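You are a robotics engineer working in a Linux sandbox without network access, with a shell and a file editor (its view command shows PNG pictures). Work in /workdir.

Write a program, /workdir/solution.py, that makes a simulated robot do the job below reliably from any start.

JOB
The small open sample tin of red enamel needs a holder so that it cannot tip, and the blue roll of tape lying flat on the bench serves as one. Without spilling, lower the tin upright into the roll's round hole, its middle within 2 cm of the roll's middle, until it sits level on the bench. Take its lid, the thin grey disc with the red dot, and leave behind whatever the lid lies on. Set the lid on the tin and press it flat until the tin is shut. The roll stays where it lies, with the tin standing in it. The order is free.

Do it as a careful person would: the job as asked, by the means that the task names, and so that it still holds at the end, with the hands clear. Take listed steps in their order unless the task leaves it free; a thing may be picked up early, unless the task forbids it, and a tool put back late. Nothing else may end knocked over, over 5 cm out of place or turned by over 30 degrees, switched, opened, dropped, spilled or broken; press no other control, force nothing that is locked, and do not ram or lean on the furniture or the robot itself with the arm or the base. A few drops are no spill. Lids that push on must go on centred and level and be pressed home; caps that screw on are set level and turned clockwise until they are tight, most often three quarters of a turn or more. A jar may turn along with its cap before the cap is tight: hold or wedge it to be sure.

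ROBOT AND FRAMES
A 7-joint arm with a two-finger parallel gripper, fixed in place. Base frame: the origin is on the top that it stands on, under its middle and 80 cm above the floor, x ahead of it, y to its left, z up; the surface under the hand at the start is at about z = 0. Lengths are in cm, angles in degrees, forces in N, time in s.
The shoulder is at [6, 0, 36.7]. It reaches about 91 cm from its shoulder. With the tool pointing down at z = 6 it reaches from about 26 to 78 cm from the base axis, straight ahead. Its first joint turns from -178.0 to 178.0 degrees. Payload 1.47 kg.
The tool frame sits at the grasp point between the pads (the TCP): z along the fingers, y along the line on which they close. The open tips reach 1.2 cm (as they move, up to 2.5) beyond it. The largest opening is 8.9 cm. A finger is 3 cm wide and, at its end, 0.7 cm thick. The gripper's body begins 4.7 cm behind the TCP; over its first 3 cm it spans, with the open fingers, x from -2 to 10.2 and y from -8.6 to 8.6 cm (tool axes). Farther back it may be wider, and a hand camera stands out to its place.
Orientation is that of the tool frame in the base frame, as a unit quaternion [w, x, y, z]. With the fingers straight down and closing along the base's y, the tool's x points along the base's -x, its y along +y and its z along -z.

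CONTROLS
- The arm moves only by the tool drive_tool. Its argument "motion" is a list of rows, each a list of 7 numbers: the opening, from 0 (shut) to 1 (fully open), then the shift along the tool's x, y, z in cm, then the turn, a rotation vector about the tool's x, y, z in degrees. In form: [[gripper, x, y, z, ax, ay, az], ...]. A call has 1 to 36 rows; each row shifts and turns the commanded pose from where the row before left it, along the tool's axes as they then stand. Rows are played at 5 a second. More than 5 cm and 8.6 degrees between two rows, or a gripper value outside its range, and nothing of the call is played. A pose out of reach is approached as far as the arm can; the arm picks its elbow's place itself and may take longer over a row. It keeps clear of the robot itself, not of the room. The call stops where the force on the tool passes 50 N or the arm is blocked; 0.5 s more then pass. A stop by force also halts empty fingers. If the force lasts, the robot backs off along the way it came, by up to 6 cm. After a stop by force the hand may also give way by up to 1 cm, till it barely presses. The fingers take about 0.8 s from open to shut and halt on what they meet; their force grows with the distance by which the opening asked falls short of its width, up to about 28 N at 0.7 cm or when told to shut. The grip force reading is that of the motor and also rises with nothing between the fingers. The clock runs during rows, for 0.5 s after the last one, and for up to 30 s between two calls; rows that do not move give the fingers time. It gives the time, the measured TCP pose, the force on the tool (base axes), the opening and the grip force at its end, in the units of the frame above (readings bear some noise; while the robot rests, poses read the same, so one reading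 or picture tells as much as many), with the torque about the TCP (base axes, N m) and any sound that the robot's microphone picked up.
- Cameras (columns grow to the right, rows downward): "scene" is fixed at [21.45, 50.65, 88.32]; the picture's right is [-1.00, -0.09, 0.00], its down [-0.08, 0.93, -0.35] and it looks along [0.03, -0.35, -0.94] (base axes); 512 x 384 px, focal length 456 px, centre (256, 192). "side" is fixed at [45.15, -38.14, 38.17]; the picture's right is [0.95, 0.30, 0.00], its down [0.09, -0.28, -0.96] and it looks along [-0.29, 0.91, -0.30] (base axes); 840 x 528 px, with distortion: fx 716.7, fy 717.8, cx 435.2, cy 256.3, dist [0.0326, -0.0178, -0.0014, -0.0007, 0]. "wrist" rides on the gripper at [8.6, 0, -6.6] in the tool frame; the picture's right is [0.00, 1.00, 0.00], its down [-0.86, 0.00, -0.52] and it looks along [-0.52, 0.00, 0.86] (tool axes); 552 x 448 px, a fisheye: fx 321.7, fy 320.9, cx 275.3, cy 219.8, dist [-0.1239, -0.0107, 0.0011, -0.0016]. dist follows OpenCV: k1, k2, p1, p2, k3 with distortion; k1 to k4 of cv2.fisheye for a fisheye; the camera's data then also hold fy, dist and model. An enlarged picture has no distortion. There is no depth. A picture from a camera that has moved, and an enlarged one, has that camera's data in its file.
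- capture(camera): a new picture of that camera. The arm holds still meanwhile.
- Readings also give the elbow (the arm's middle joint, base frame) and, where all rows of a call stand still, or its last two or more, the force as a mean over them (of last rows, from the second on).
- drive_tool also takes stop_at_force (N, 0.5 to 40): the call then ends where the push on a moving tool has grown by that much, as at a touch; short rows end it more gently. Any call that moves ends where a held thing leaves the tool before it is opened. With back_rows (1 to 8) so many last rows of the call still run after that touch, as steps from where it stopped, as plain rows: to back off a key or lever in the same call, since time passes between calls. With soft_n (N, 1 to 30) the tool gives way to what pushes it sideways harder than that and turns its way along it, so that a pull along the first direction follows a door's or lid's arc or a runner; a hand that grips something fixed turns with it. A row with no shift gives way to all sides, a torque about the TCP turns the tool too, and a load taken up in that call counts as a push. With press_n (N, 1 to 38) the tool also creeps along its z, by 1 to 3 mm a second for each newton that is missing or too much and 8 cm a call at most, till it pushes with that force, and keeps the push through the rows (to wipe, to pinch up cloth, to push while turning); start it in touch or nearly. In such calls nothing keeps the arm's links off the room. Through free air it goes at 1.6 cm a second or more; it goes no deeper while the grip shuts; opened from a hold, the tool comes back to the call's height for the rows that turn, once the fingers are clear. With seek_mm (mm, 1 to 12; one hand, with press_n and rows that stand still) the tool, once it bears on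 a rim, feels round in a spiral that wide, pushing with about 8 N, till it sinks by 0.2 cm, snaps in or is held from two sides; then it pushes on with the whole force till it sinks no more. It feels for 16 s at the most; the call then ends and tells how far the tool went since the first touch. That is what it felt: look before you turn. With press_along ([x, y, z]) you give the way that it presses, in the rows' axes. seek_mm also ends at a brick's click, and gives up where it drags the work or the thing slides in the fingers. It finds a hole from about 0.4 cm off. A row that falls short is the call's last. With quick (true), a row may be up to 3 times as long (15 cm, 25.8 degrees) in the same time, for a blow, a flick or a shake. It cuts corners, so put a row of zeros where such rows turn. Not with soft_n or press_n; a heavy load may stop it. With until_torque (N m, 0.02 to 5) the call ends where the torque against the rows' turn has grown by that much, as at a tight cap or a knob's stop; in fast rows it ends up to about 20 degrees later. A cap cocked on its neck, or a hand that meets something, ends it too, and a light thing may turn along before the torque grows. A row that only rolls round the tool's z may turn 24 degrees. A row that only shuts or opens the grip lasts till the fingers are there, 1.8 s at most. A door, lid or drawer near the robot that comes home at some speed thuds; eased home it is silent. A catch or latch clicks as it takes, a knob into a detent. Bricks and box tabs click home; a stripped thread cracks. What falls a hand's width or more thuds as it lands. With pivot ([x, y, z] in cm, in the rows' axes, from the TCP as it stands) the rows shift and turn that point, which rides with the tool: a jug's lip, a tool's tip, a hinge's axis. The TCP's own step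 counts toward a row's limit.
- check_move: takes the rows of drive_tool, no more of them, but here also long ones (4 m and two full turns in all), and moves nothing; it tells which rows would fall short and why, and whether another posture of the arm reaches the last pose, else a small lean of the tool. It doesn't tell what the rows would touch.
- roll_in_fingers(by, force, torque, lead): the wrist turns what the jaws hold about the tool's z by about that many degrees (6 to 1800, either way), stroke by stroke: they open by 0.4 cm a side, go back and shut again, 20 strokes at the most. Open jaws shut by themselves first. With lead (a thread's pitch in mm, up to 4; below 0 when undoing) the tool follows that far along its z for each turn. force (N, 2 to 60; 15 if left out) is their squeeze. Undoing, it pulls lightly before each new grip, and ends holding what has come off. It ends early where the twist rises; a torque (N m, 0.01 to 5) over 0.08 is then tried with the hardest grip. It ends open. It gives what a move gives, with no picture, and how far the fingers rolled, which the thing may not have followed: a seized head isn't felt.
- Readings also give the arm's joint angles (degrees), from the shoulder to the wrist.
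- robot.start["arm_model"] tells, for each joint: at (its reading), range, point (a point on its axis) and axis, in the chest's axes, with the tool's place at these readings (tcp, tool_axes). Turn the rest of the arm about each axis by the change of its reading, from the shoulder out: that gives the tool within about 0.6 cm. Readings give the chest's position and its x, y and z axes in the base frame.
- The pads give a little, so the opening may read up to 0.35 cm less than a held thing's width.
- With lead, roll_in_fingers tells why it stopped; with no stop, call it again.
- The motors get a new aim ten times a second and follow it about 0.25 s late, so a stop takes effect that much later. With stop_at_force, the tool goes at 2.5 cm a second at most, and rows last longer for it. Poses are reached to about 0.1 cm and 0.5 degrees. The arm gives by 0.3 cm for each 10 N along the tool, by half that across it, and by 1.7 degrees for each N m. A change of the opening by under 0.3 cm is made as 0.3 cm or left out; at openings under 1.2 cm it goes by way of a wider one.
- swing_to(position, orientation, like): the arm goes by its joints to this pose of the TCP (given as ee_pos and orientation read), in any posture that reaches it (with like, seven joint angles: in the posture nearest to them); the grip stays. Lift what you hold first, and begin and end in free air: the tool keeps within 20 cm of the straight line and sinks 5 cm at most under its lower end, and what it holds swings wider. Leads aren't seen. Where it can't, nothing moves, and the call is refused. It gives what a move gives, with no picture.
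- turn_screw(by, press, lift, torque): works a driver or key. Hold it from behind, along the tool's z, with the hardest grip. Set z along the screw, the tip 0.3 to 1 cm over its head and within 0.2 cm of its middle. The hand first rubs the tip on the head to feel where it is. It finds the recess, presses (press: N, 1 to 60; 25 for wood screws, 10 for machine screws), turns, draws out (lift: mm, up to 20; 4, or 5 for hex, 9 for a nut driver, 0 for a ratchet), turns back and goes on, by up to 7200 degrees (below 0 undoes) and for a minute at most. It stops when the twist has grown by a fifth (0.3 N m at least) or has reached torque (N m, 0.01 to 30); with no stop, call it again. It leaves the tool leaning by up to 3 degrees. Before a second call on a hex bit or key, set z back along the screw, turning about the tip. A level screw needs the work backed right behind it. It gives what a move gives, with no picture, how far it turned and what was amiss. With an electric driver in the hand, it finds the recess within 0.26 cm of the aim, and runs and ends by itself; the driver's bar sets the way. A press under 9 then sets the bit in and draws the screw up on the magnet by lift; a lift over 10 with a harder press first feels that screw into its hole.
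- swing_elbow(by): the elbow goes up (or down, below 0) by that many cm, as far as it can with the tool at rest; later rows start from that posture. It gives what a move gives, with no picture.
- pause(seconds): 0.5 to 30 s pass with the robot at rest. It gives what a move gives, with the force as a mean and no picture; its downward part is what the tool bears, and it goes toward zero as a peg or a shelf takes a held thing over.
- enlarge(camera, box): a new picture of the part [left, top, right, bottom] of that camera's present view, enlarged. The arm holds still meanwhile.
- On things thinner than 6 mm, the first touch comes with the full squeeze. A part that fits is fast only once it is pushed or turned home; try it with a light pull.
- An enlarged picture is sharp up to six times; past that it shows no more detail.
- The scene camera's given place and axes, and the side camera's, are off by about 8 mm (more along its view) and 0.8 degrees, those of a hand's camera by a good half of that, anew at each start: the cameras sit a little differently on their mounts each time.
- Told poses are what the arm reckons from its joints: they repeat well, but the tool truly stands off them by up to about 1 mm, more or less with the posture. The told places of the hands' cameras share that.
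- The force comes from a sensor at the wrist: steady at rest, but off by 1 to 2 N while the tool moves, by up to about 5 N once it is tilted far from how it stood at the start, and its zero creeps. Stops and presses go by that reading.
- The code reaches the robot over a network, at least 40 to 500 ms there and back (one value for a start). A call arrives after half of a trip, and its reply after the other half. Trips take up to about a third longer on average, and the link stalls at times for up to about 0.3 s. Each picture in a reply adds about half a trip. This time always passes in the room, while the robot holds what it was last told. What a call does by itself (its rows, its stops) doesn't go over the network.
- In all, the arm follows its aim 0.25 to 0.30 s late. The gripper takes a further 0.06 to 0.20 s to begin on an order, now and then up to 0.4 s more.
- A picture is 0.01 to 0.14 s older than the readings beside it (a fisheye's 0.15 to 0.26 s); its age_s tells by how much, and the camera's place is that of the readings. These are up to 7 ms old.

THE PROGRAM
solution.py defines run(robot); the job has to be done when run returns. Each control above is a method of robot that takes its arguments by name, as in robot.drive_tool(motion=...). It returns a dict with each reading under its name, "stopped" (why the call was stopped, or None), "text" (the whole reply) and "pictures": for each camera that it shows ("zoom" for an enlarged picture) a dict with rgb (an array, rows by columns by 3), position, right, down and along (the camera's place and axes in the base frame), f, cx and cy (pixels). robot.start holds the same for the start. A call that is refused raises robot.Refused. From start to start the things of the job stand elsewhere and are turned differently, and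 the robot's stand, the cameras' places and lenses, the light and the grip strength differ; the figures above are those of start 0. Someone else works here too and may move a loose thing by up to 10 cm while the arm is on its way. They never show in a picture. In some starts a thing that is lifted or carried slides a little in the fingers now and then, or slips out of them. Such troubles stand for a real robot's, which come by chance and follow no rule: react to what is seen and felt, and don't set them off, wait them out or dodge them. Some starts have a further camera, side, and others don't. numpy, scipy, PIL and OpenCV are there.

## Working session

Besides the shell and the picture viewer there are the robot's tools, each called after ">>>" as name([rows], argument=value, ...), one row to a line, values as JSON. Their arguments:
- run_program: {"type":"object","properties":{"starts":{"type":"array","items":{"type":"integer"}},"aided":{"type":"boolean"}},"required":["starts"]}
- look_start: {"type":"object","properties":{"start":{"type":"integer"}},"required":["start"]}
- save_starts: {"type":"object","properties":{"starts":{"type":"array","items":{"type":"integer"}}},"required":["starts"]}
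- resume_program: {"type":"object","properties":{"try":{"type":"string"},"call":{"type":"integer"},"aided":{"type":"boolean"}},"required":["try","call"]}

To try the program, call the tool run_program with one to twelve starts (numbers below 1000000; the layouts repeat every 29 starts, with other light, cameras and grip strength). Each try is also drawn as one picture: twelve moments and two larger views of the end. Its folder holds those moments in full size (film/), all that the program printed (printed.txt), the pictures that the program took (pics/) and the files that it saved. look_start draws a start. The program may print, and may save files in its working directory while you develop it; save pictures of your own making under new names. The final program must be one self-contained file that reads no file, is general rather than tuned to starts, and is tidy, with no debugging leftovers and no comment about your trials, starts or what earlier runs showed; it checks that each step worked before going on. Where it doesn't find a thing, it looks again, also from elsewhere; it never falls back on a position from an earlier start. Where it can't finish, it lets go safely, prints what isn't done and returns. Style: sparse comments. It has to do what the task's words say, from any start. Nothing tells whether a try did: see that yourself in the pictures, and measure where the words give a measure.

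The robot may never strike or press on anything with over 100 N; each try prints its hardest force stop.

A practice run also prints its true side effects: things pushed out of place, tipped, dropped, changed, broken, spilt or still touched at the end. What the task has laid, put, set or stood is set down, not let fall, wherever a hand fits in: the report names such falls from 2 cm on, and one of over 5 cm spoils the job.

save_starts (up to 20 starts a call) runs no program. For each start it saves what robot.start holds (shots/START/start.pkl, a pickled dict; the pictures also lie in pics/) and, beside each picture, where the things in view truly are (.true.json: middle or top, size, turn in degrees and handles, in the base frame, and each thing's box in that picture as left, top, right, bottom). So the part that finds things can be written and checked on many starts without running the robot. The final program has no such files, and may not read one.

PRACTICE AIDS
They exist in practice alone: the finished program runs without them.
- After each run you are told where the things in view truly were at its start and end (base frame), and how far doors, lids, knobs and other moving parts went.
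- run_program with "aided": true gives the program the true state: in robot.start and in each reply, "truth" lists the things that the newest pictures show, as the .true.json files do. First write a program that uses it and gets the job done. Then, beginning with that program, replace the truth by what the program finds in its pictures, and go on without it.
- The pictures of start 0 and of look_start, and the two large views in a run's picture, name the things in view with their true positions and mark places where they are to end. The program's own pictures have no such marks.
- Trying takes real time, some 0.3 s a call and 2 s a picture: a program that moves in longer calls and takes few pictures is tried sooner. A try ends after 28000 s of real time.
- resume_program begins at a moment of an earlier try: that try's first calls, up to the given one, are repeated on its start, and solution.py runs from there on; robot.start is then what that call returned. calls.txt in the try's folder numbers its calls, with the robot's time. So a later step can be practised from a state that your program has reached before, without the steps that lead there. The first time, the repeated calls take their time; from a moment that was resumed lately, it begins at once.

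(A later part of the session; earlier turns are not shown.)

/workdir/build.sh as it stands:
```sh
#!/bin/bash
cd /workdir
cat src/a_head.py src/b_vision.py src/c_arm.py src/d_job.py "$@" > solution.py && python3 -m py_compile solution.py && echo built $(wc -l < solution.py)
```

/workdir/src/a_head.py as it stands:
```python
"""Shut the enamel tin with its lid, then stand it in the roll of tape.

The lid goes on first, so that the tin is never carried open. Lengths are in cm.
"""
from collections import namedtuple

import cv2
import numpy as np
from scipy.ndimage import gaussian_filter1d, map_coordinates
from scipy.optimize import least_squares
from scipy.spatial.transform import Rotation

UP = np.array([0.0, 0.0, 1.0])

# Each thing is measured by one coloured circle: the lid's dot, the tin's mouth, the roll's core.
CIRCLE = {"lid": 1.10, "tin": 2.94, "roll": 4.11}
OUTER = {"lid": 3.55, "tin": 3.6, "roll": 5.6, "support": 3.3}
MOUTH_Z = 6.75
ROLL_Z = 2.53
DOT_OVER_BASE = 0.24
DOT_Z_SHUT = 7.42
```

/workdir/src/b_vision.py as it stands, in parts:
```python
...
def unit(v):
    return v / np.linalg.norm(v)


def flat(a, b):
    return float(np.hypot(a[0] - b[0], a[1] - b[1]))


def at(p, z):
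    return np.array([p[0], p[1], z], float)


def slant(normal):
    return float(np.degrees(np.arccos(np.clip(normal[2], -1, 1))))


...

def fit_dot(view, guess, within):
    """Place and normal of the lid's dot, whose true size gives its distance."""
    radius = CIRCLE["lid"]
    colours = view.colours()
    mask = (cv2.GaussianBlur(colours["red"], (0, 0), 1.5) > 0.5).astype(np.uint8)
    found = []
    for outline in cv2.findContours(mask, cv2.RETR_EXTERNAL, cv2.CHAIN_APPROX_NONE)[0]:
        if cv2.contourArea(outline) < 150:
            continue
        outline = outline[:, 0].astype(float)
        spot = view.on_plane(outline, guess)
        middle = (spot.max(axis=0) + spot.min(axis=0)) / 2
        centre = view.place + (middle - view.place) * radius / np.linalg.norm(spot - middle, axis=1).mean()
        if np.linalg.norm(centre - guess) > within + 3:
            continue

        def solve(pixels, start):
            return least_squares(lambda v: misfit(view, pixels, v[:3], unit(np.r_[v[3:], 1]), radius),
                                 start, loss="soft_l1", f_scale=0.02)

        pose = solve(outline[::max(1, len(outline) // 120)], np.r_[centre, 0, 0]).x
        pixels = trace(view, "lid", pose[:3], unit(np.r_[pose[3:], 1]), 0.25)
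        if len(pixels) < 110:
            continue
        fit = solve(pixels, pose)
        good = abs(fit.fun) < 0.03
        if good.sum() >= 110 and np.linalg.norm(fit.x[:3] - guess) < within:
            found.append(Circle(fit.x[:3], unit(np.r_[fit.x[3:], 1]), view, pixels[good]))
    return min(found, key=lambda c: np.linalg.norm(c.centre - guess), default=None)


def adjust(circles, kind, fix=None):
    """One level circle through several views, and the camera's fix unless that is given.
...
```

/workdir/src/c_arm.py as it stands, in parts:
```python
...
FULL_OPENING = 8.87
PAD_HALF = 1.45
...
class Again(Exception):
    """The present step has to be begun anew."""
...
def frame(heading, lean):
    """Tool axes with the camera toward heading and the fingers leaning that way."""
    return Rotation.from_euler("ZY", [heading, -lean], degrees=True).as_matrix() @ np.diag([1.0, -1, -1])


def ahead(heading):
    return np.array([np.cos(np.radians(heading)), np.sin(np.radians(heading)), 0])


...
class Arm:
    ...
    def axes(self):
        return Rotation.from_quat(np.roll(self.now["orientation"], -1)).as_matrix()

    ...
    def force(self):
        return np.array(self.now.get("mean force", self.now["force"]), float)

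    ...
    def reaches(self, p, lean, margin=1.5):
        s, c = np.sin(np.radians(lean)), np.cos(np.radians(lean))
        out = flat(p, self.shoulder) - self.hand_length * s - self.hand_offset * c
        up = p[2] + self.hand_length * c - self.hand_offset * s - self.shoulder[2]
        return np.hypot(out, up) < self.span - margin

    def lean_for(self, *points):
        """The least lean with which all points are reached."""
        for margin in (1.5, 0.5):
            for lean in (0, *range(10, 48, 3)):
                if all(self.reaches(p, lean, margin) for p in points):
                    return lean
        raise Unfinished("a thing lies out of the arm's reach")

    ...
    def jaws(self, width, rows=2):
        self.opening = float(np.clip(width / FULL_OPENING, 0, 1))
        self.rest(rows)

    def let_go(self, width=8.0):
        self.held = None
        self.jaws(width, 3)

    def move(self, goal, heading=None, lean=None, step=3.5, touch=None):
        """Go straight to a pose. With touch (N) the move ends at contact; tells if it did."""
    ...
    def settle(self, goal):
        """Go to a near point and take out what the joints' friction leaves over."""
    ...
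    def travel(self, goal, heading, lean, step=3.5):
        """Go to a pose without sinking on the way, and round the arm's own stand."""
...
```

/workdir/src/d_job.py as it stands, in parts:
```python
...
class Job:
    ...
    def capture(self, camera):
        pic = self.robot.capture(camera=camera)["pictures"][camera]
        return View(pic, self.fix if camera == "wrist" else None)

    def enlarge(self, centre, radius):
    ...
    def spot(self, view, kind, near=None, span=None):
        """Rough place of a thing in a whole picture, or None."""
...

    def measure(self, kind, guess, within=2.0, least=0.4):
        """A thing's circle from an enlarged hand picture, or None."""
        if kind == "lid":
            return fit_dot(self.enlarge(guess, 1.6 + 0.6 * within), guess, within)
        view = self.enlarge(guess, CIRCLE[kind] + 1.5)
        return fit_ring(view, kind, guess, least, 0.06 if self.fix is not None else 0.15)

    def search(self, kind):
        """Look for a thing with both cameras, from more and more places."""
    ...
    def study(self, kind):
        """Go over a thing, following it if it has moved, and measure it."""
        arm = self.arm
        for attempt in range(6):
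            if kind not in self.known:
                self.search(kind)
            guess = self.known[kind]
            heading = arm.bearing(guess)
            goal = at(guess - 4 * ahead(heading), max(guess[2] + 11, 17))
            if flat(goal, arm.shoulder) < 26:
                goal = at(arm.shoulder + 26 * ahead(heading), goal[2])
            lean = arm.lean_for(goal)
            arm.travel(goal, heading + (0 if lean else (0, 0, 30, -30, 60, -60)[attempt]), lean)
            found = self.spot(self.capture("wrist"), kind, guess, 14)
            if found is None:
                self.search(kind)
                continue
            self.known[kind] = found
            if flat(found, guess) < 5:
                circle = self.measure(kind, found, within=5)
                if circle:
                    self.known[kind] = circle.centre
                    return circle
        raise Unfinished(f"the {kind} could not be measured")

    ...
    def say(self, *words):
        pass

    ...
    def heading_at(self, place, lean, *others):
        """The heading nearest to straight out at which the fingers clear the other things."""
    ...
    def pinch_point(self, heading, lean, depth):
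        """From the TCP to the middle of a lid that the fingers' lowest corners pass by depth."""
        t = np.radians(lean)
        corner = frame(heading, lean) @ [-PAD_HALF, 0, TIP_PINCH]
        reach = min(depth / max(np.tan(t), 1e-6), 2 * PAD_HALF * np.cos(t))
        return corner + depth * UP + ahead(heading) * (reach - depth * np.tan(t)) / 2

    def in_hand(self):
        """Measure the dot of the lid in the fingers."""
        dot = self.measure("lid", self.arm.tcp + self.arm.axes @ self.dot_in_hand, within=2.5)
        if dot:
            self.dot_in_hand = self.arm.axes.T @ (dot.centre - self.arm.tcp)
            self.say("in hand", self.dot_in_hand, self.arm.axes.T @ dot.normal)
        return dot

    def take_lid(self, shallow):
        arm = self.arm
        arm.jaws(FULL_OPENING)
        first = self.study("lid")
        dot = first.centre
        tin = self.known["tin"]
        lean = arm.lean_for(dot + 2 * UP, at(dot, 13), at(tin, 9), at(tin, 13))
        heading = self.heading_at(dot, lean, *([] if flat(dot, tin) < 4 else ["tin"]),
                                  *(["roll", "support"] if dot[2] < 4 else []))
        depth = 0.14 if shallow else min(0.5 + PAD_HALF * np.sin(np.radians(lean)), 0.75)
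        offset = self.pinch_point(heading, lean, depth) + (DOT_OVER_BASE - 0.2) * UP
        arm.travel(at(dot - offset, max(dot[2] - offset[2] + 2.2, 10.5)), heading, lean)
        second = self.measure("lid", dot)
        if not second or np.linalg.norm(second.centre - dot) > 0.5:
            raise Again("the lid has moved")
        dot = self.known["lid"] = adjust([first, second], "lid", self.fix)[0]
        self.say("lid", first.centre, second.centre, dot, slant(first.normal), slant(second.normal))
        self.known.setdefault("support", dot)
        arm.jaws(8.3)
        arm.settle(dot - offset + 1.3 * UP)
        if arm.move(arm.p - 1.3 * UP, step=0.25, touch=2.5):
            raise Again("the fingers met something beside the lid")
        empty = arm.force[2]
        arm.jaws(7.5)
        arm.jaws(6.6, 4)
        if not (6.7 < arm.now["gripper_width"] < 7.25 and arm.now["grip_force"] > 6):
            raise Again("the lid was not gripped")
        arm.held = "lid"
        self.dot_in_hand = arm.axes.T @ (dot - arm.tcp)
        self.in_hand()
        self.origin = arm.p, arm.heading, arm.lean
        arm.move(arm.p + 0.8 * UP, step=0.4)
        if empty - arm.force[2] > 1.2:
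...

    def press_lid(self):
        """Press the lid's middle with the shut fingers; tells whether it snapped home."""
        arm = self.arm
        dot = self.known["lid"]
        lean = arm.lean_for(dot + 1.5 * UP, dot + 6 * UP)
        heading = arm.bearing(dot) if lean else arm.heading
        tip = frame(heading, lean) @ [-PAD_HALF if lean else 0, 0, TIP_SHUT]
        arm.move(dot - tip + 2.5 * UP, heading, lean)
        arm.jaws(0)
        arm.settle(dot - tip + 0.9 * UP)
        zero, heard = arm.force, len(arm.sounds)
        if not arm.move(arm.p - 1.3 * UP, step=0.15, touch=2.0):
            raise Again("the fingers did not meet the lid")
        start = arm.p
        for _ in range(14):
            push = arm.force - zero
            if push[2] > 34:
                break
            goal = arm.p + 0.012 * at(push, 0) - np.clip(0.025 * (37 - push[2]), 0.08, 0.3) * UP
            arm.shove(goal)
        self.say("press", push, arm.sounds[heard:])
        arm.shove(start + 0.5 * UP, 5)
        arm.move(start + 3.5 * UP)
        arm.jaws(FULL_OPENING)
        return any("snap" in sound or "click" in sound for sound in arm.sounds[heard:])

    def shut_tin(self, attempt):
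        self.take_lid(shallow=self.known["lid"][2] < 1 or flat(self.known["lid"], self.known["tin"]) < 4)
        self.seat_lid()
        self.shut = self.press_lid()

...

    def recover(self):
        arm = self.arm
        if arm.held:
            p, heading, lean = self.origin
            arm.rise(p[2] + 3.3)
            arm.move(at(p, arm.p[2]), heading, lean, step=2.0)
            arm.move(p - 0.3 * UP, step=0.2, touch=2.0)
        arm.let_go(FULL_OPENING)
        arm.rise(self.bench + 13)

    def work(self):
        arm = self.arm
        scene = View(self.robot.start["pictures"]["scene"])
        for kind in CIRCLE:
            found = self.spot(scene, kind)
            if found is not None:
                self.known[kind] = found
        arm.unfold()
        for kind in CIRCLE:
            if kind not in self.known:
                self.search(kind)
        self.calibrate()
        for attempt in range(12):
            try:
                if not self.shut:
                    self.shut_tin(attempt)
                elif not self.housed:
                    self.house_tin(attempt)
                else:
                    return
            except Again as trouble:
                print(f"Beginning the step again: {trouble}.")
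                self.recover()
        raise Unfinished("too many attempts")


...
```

```bash
cd /workdir && python3 - <<'E'
import re
p='src/b_vision.py'; s=open(p).read()
s=s.replace('''def fit_dot(view, guess, within):
    """Place and normal of the lid's dot, whose true size gives its distance."""
    radius = CIRCLE["lid"]
    colours = view.colours()
    mask = (cv2.GaussianBlur(colours["red"], (0, 0), 1.5) > 0.5).astype(np.uint8)
''','''def fit_dot(view, guess, deep):
    """Place and normal of the lid's dot, at most deep from guess. Its true size gives its distance."""
    radius = CIRCLE["lid"]
    mask = (cv2.GaussianBlur(view.colours()["red"], (0, 0), 1.5) > 0.5).astype(np.uint8)
''')
s=s.replace("> within + 3:","> deep + 3:").replace("np.linalg.norm(fit.x[:3] - guess) < within","np.linalg.norm(fit.x[:3] - guess) < deep")
open(p,'w').write(s)

p='src/d_job.py'; s=open(p).read()
s=s.replace('''    def measure(self, kind, guess, within=2.0, least=0.4):
        """A thing's circle from an enlarged hand picture, or None."""
        if kind == "lid":
            return fit_dot(self.enlarge(guess, 1.6 + 0.6 * within), guess, within)
''','''    def measure(self, kind, guess, deep=2.5, least=0.4):
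        """A thing's circle from an enlarged hand picture, or None."""
        if kind == "lid":
            return fit_dot(self.enlarge(guess, 3.0), guess, deep)
''')
s=s.replace("self.measure(kind, found, within=5)","self.measure(kind, found, deep=9)")
a=s.index("    def in_hand(self):"); b=s.index("    def press_lid(self):")
s=s[:a]+'''    def in_hand(self):
        """Measure the dot of the lid, loose or on its tin, in the fingers."""
        arm = self.arm
        dot = self.measure("lid", arm.tcp + arm.axes @ self.dot_in_hand)
        if not dot:
            raise Again(f"the {arm.held} is not seen in the fingers")
        self.dot_in_hand = arm.axes.T @ (dot.centre - arm.tcp)
        self.say("in hand", self.dot_in_hand, unit(dot.normal + arm.axes @ self.skew))
        return dot._replace(normal=unit(dot.normal + arm.axes @ self.skew))

    def grip(self, name, dot, squeeze):
        """Shut the fingers on the lid or the tin and note how it sits in them."""
        arm = self.arm
        arm.jaws(7.55)
        arm.jaws(squeeze, 4)
        if not (6.7 < arm.now["gripper_width"] < 7.4 and arm.now["grip_force"] > 6):
            raise Again(f"the {name} was not gripped")
        arm.held = name
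        self.origin = arm.p, arm.heading, arm.lean
        self.dot_in_hand, self.skew = arm.axes.T @ (dot - arm.tcp), np.zeros(3)
        normal = self.in_hand().normal
        if slant(normal) < 2.5:
            self.skew = arm.axes.T @ (UP - normal)

    def hold_at(self, goal, heading, step):
        """Bring the held dot to a point."""
        self.arm.travel(goal - frame(heading, self.arm.lean) @ self.dot_in_hand, heading, self.arm.lean, step)

    def set_down(self, place, tall, clear):
        """Lower the held thing's base, tall below its dot, on to place; tells whether it got there."""
        arm = self.arm
        dot = self.in_hand()
        pitch = np.degrees(np.arcsin(dot.normal @ ahead(arm.heading)))
        if abs(pitch) > 1.5:
            lean = arm.lean + pitch
            arm.move(dot.centre - frame(arm.heading, lean) @ self.dot_in_hand, lean=lean, step=1.0)
            dot = self.in_hand()
        if slant(dot.normal) > 7:
            raise Again(f"the {arm.held} has turned in the fingers")
        seat = place - (dot.centre - tall * dot.normal - arm.tcp)
        arm.settle(seat + clear * UP)
        above = arm.p
        touched = arm.move(above - (clear + 0.4) * UP, step=0.13, touch=2.0)
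        dot = self.in_hand()
        miss = dot.centre - tall * dot.normal - place
        self.say("set down", touched, miss, arm.now["wrist_torque"], arm.force)
        if touched and np.hypot(*miss[:2]) < 0.25 + 0.03 * tall and miss[2] < 0.6:
            return True
        arm.move(above + 0.6 * UP, step=0.8)
        return False

    def take_lid(self):
        arm = self.arm
        arm.jaws(FULL_OPENING)
        first = self.study("lid")
        dot, tin = first.centre, self.known["tin"]
        on_tin, low = flat(dot, tin) < 4, dot[2] < self.bench + 1
        if not (on_tin or low):
            self.known.setdefault("support", dot)
        lean = arm.lean_for(dot + 2 * UP, at(dot, 13), at(tin, 9), at(tin, 13))
        heading = self.heading_at(dot, lean, *([] if on_tin else ["tin"]), *(["roll", "support"] if low else []))
        depth = 0.14 if on_tin or low else min(0.5 + PAD_HALF * np.sin(np.radians(lean)), 0.75)
        offset = self.pinch_point(heading, lean, depth) + (DOT_OVER_BASE - 0.2) * UP
        arm.travel(at(dot - offset, max(dot[2] - offset[2] + 2.2, 10.5)), heading, lean)
        second = self.measure("lid", dot)
        if not second or np.linalg.norm(second.centre - dot) > 0.6:
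            raise Again("the lid has moved")
        dot = self.known["lid"] = (adjust([first, second], "lid", self.fix)[0] + second.centre) / 2
        self.say("lid", first.centre, second.centre, dot, slant(first.normal), slant(second.normal))
        arm.jaws(8.3)
        arm.settle(dot - offset + 1.3 * UP)
        if arm.move(arm.p - 1.3 * UP, step=0.25, touch=2.5):
            raise Again("the fingers met something beside the lid")
        empty = arm.force[2]
        self.grip("lid", dot, 6.6)
        arm.move(arm.p + 0.8 * UP, step=0.4)
        if empty - arm.force[2] > 1.2:
            raise Again("something came up with the lid")
        arm.move(at(arm.p, self.bench + 9.8 - offset[2]), step=1.0)

    def aim_at_tin(self):
        """Bring the lid over the tin; returns the middle of the tin's mouth, or None."""
        arm = self.arm
        tin = self.known["tin"]
        heading = self.heading_at(tin, arm.lean, "support")
        if not arm.reaches(at(tin, self.bench + 11.5), arm.lean, 0.5):
            raise Again("the tin is out of reach with this grip")
        self.hold_at(at(tin - 5 * ahead(heading), self.bench + 11), heading, 2.5)
        found = self.spot(self.capture("wrist"), "tin", tin, 13)
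        if found is None:
            self.search("tin")
            return None
        mouth = self.measure("tin", found)
        self.known["tin"] = mouth.centre if mouth else found
        if not mouth or flat(mouth.centre, tin) > 3:
            return None
        # The more the hand leans, the more of the mouth the lid hides from the camera.
        self.hold_at(at(mouth.centre - (0.3 + 0.07 * arm.lean) * ahead(heading), self.bench + 9.6), heading, 1.5)
        again = self.measure("tin", mouth.centre, least=0.12)
        self.say("tin", mouth.centre, again and (again.centre, len(again.pixels)))
        return (mouth.centre + again.centre) / 2 if again and flat(again.centre, mouth.centre) < 0.25 else None

    def seat_lid(self):
        arm = self.arm
        for _ in range(6):
            tin = self.aim_at_tin()
            if tin is not None and self.set_down(at(tin, self.bench + RIM_Z), DOT_OVER_BASE, 1.0):
                break
        else:
            raise Again("the lid could not be set on the tin")
        arm.let_go(7.6)
        arm.jaws(FULL_OPENING)
        arm.move(arm.p + 3.5 * UP, step=1.5)
        self.known["lid"] = at(tin, self.bench + DOT_Z_SHUT)
        dot = self.measure("lid", self.known["lid"])
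        if not dot:
            raise Again("the lid is not on the tin")
        self.known["lid"] = dot.centre
        self.say("seated", dot.centre - tin, slant(dot.normal))
        if flat(dot.centre, tin) > 0.4 or slant(dot.normal) > 5:
            raise Again("the lid lies askew on the tin")

'''+s[b:]
a=s.index("    def shut_tin(self, attempt):"); b=s.index("    def recover(self):")
s=s[:a]+'''    def shut_tin(self):
        self.take_lid()
        self.seat_lid()
        self.shut = self.press_lid()

    def take_tin(self):
        arm = self.arm
        arm.jaws(FULL_OPENING)
        roll = self.study("roll").centre
        first = self.study("lid")
        dot = first.centre
        lean = arm.lean_for(at(dot, 5), at(dot, 11), at(roll, 5), at(roll, 11))
        heading = self.heading_at(dot, lean, "support")
        arm.travel(at(dot, self.bench + 11), heading, lean)
        second = self.measure("lid", dot)
        if not second or np.linalg.norm(second.centre - dot) > 0.6:
            raise Again("the tin has moved")
        dot = self.known["lid"] = (adjust([first, second], "lid", self.fix)[0] + second.centre) / 2
        self.say("shut dot", dot, slant(second.normal))
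        arm.settle(at(dot, arm.p[2] - 1))
        if arm.move(at(arm.p, self.bench + 5.4), step=0.4, touch=3.0):
            raise Again("the fingers met something beside the tin")
        empty = arm.force[2]
        self.grip("tin", dot, 6.0)
        arm.move(arm.p + 3.5 * UP, step=0.8)
        self.say("weight", empty - arm.force[2])

    def carry_tin(self, goal, heading):
        """Carry the tin just above the roll's height, or above the lid's support if that is in the way."""
        here = self.in_hand().centre
        level = self.bench + DOT_Z_SHUT + ROLL_Z + 1.0
        support = self.known.get("support")
        if support is not None and min(flat(p, support) for p in np.linspace(here, goal, 40)) < 7.6:
            self.hold_at(at(goal, support[2] + DOT_Z_SHUT + 1.0), heading, 2.0)
        self.hold_at(at(goal, level), heading, 2.0)

    def aim_at_roll(self):
        """Bring the tin over the roll; returns the middle of the roll's core, or None."""
        arm = self.arm
        roll = self.known["roll"]
        if not arm.reaches(at(roll, self.bench + 9.5), arm.lean, 0.5):
            raise Again("the roll is out of reach with this grip")
        self.carry_tin(roll, self.heading_at(roll, arm.lean, "support"))
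        core = self.measure("roll", roll, least=0.18)
        self.say("roll", roll, core and (core.centre, len(core.pixels)))
        if core:
            self.known["roll"] = core.centre
            return core.centre if flat(core.centre, roll) < 0.3 else None
        for camera in ("wrist", "scene"):
            found = self.spot(self.capture(camera), "roll", roll, 14)
            if found is not None and flat(found, roll) > 1:
                self.known["roll"] = found
                return None
        raise Again("the roll is not where it was")

    def lower_tin(self):
        arm = self.arm
        for _ in range(6):
            roll = self.aim_at_roll()
            if roll is not None and self.set_down(at(roll, self.bench), DOT_Z_SHUT, ROLL_Z + 0.45):
                break
        else:
            raise Again("the tin could not be lowered into the roll")
        arm.let_go()
        arm.jaws(FULL_OPENING)
        arm.move(at(arm.p, self.bench + 11), step=1.0)
        self.known["lid"] = at(roll, self.bench + DOT_Z_SHUT)

    def house_tin(self):
        self.take_tin()
        self.lower_tin()
        dot = self.study("lid")
        core = self.measure("roll", self.known["roll"], least=0.15)
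        self.say("end", dot.centre, slant(dot.normal), core and core.centre)
        self.housed = bool(core) and flat(core.centre, dot.centre) < 1 and slant(dot.normal) < 6

'''+s[b:]
s=s.replace("self.shut_tin(attempt)","self.shut_tin()").replace("self.house_tin(attempt)","self.house_tin()")
s=s.replace('''                print(f"Beginning the step again: {trouble}.")
''','''                print(f"Beginning the step again: {trouble}.")
                if isinstance(trouble, Slipped):
                    self.known["lid"] = at(arm.tcp, self.known["lid"][2])
''')
open(p,'w').write(s)
p='src/a_head.py'; s=open(p).read()
s=s.replace("ROLL_Z = 2.53\n","RIM_Z = 7.3\nROLL_Z = 2.53\n"); open(p,'w').write(s)
E
./build.sh dev/z_debug.py
```

```text
built 867
```

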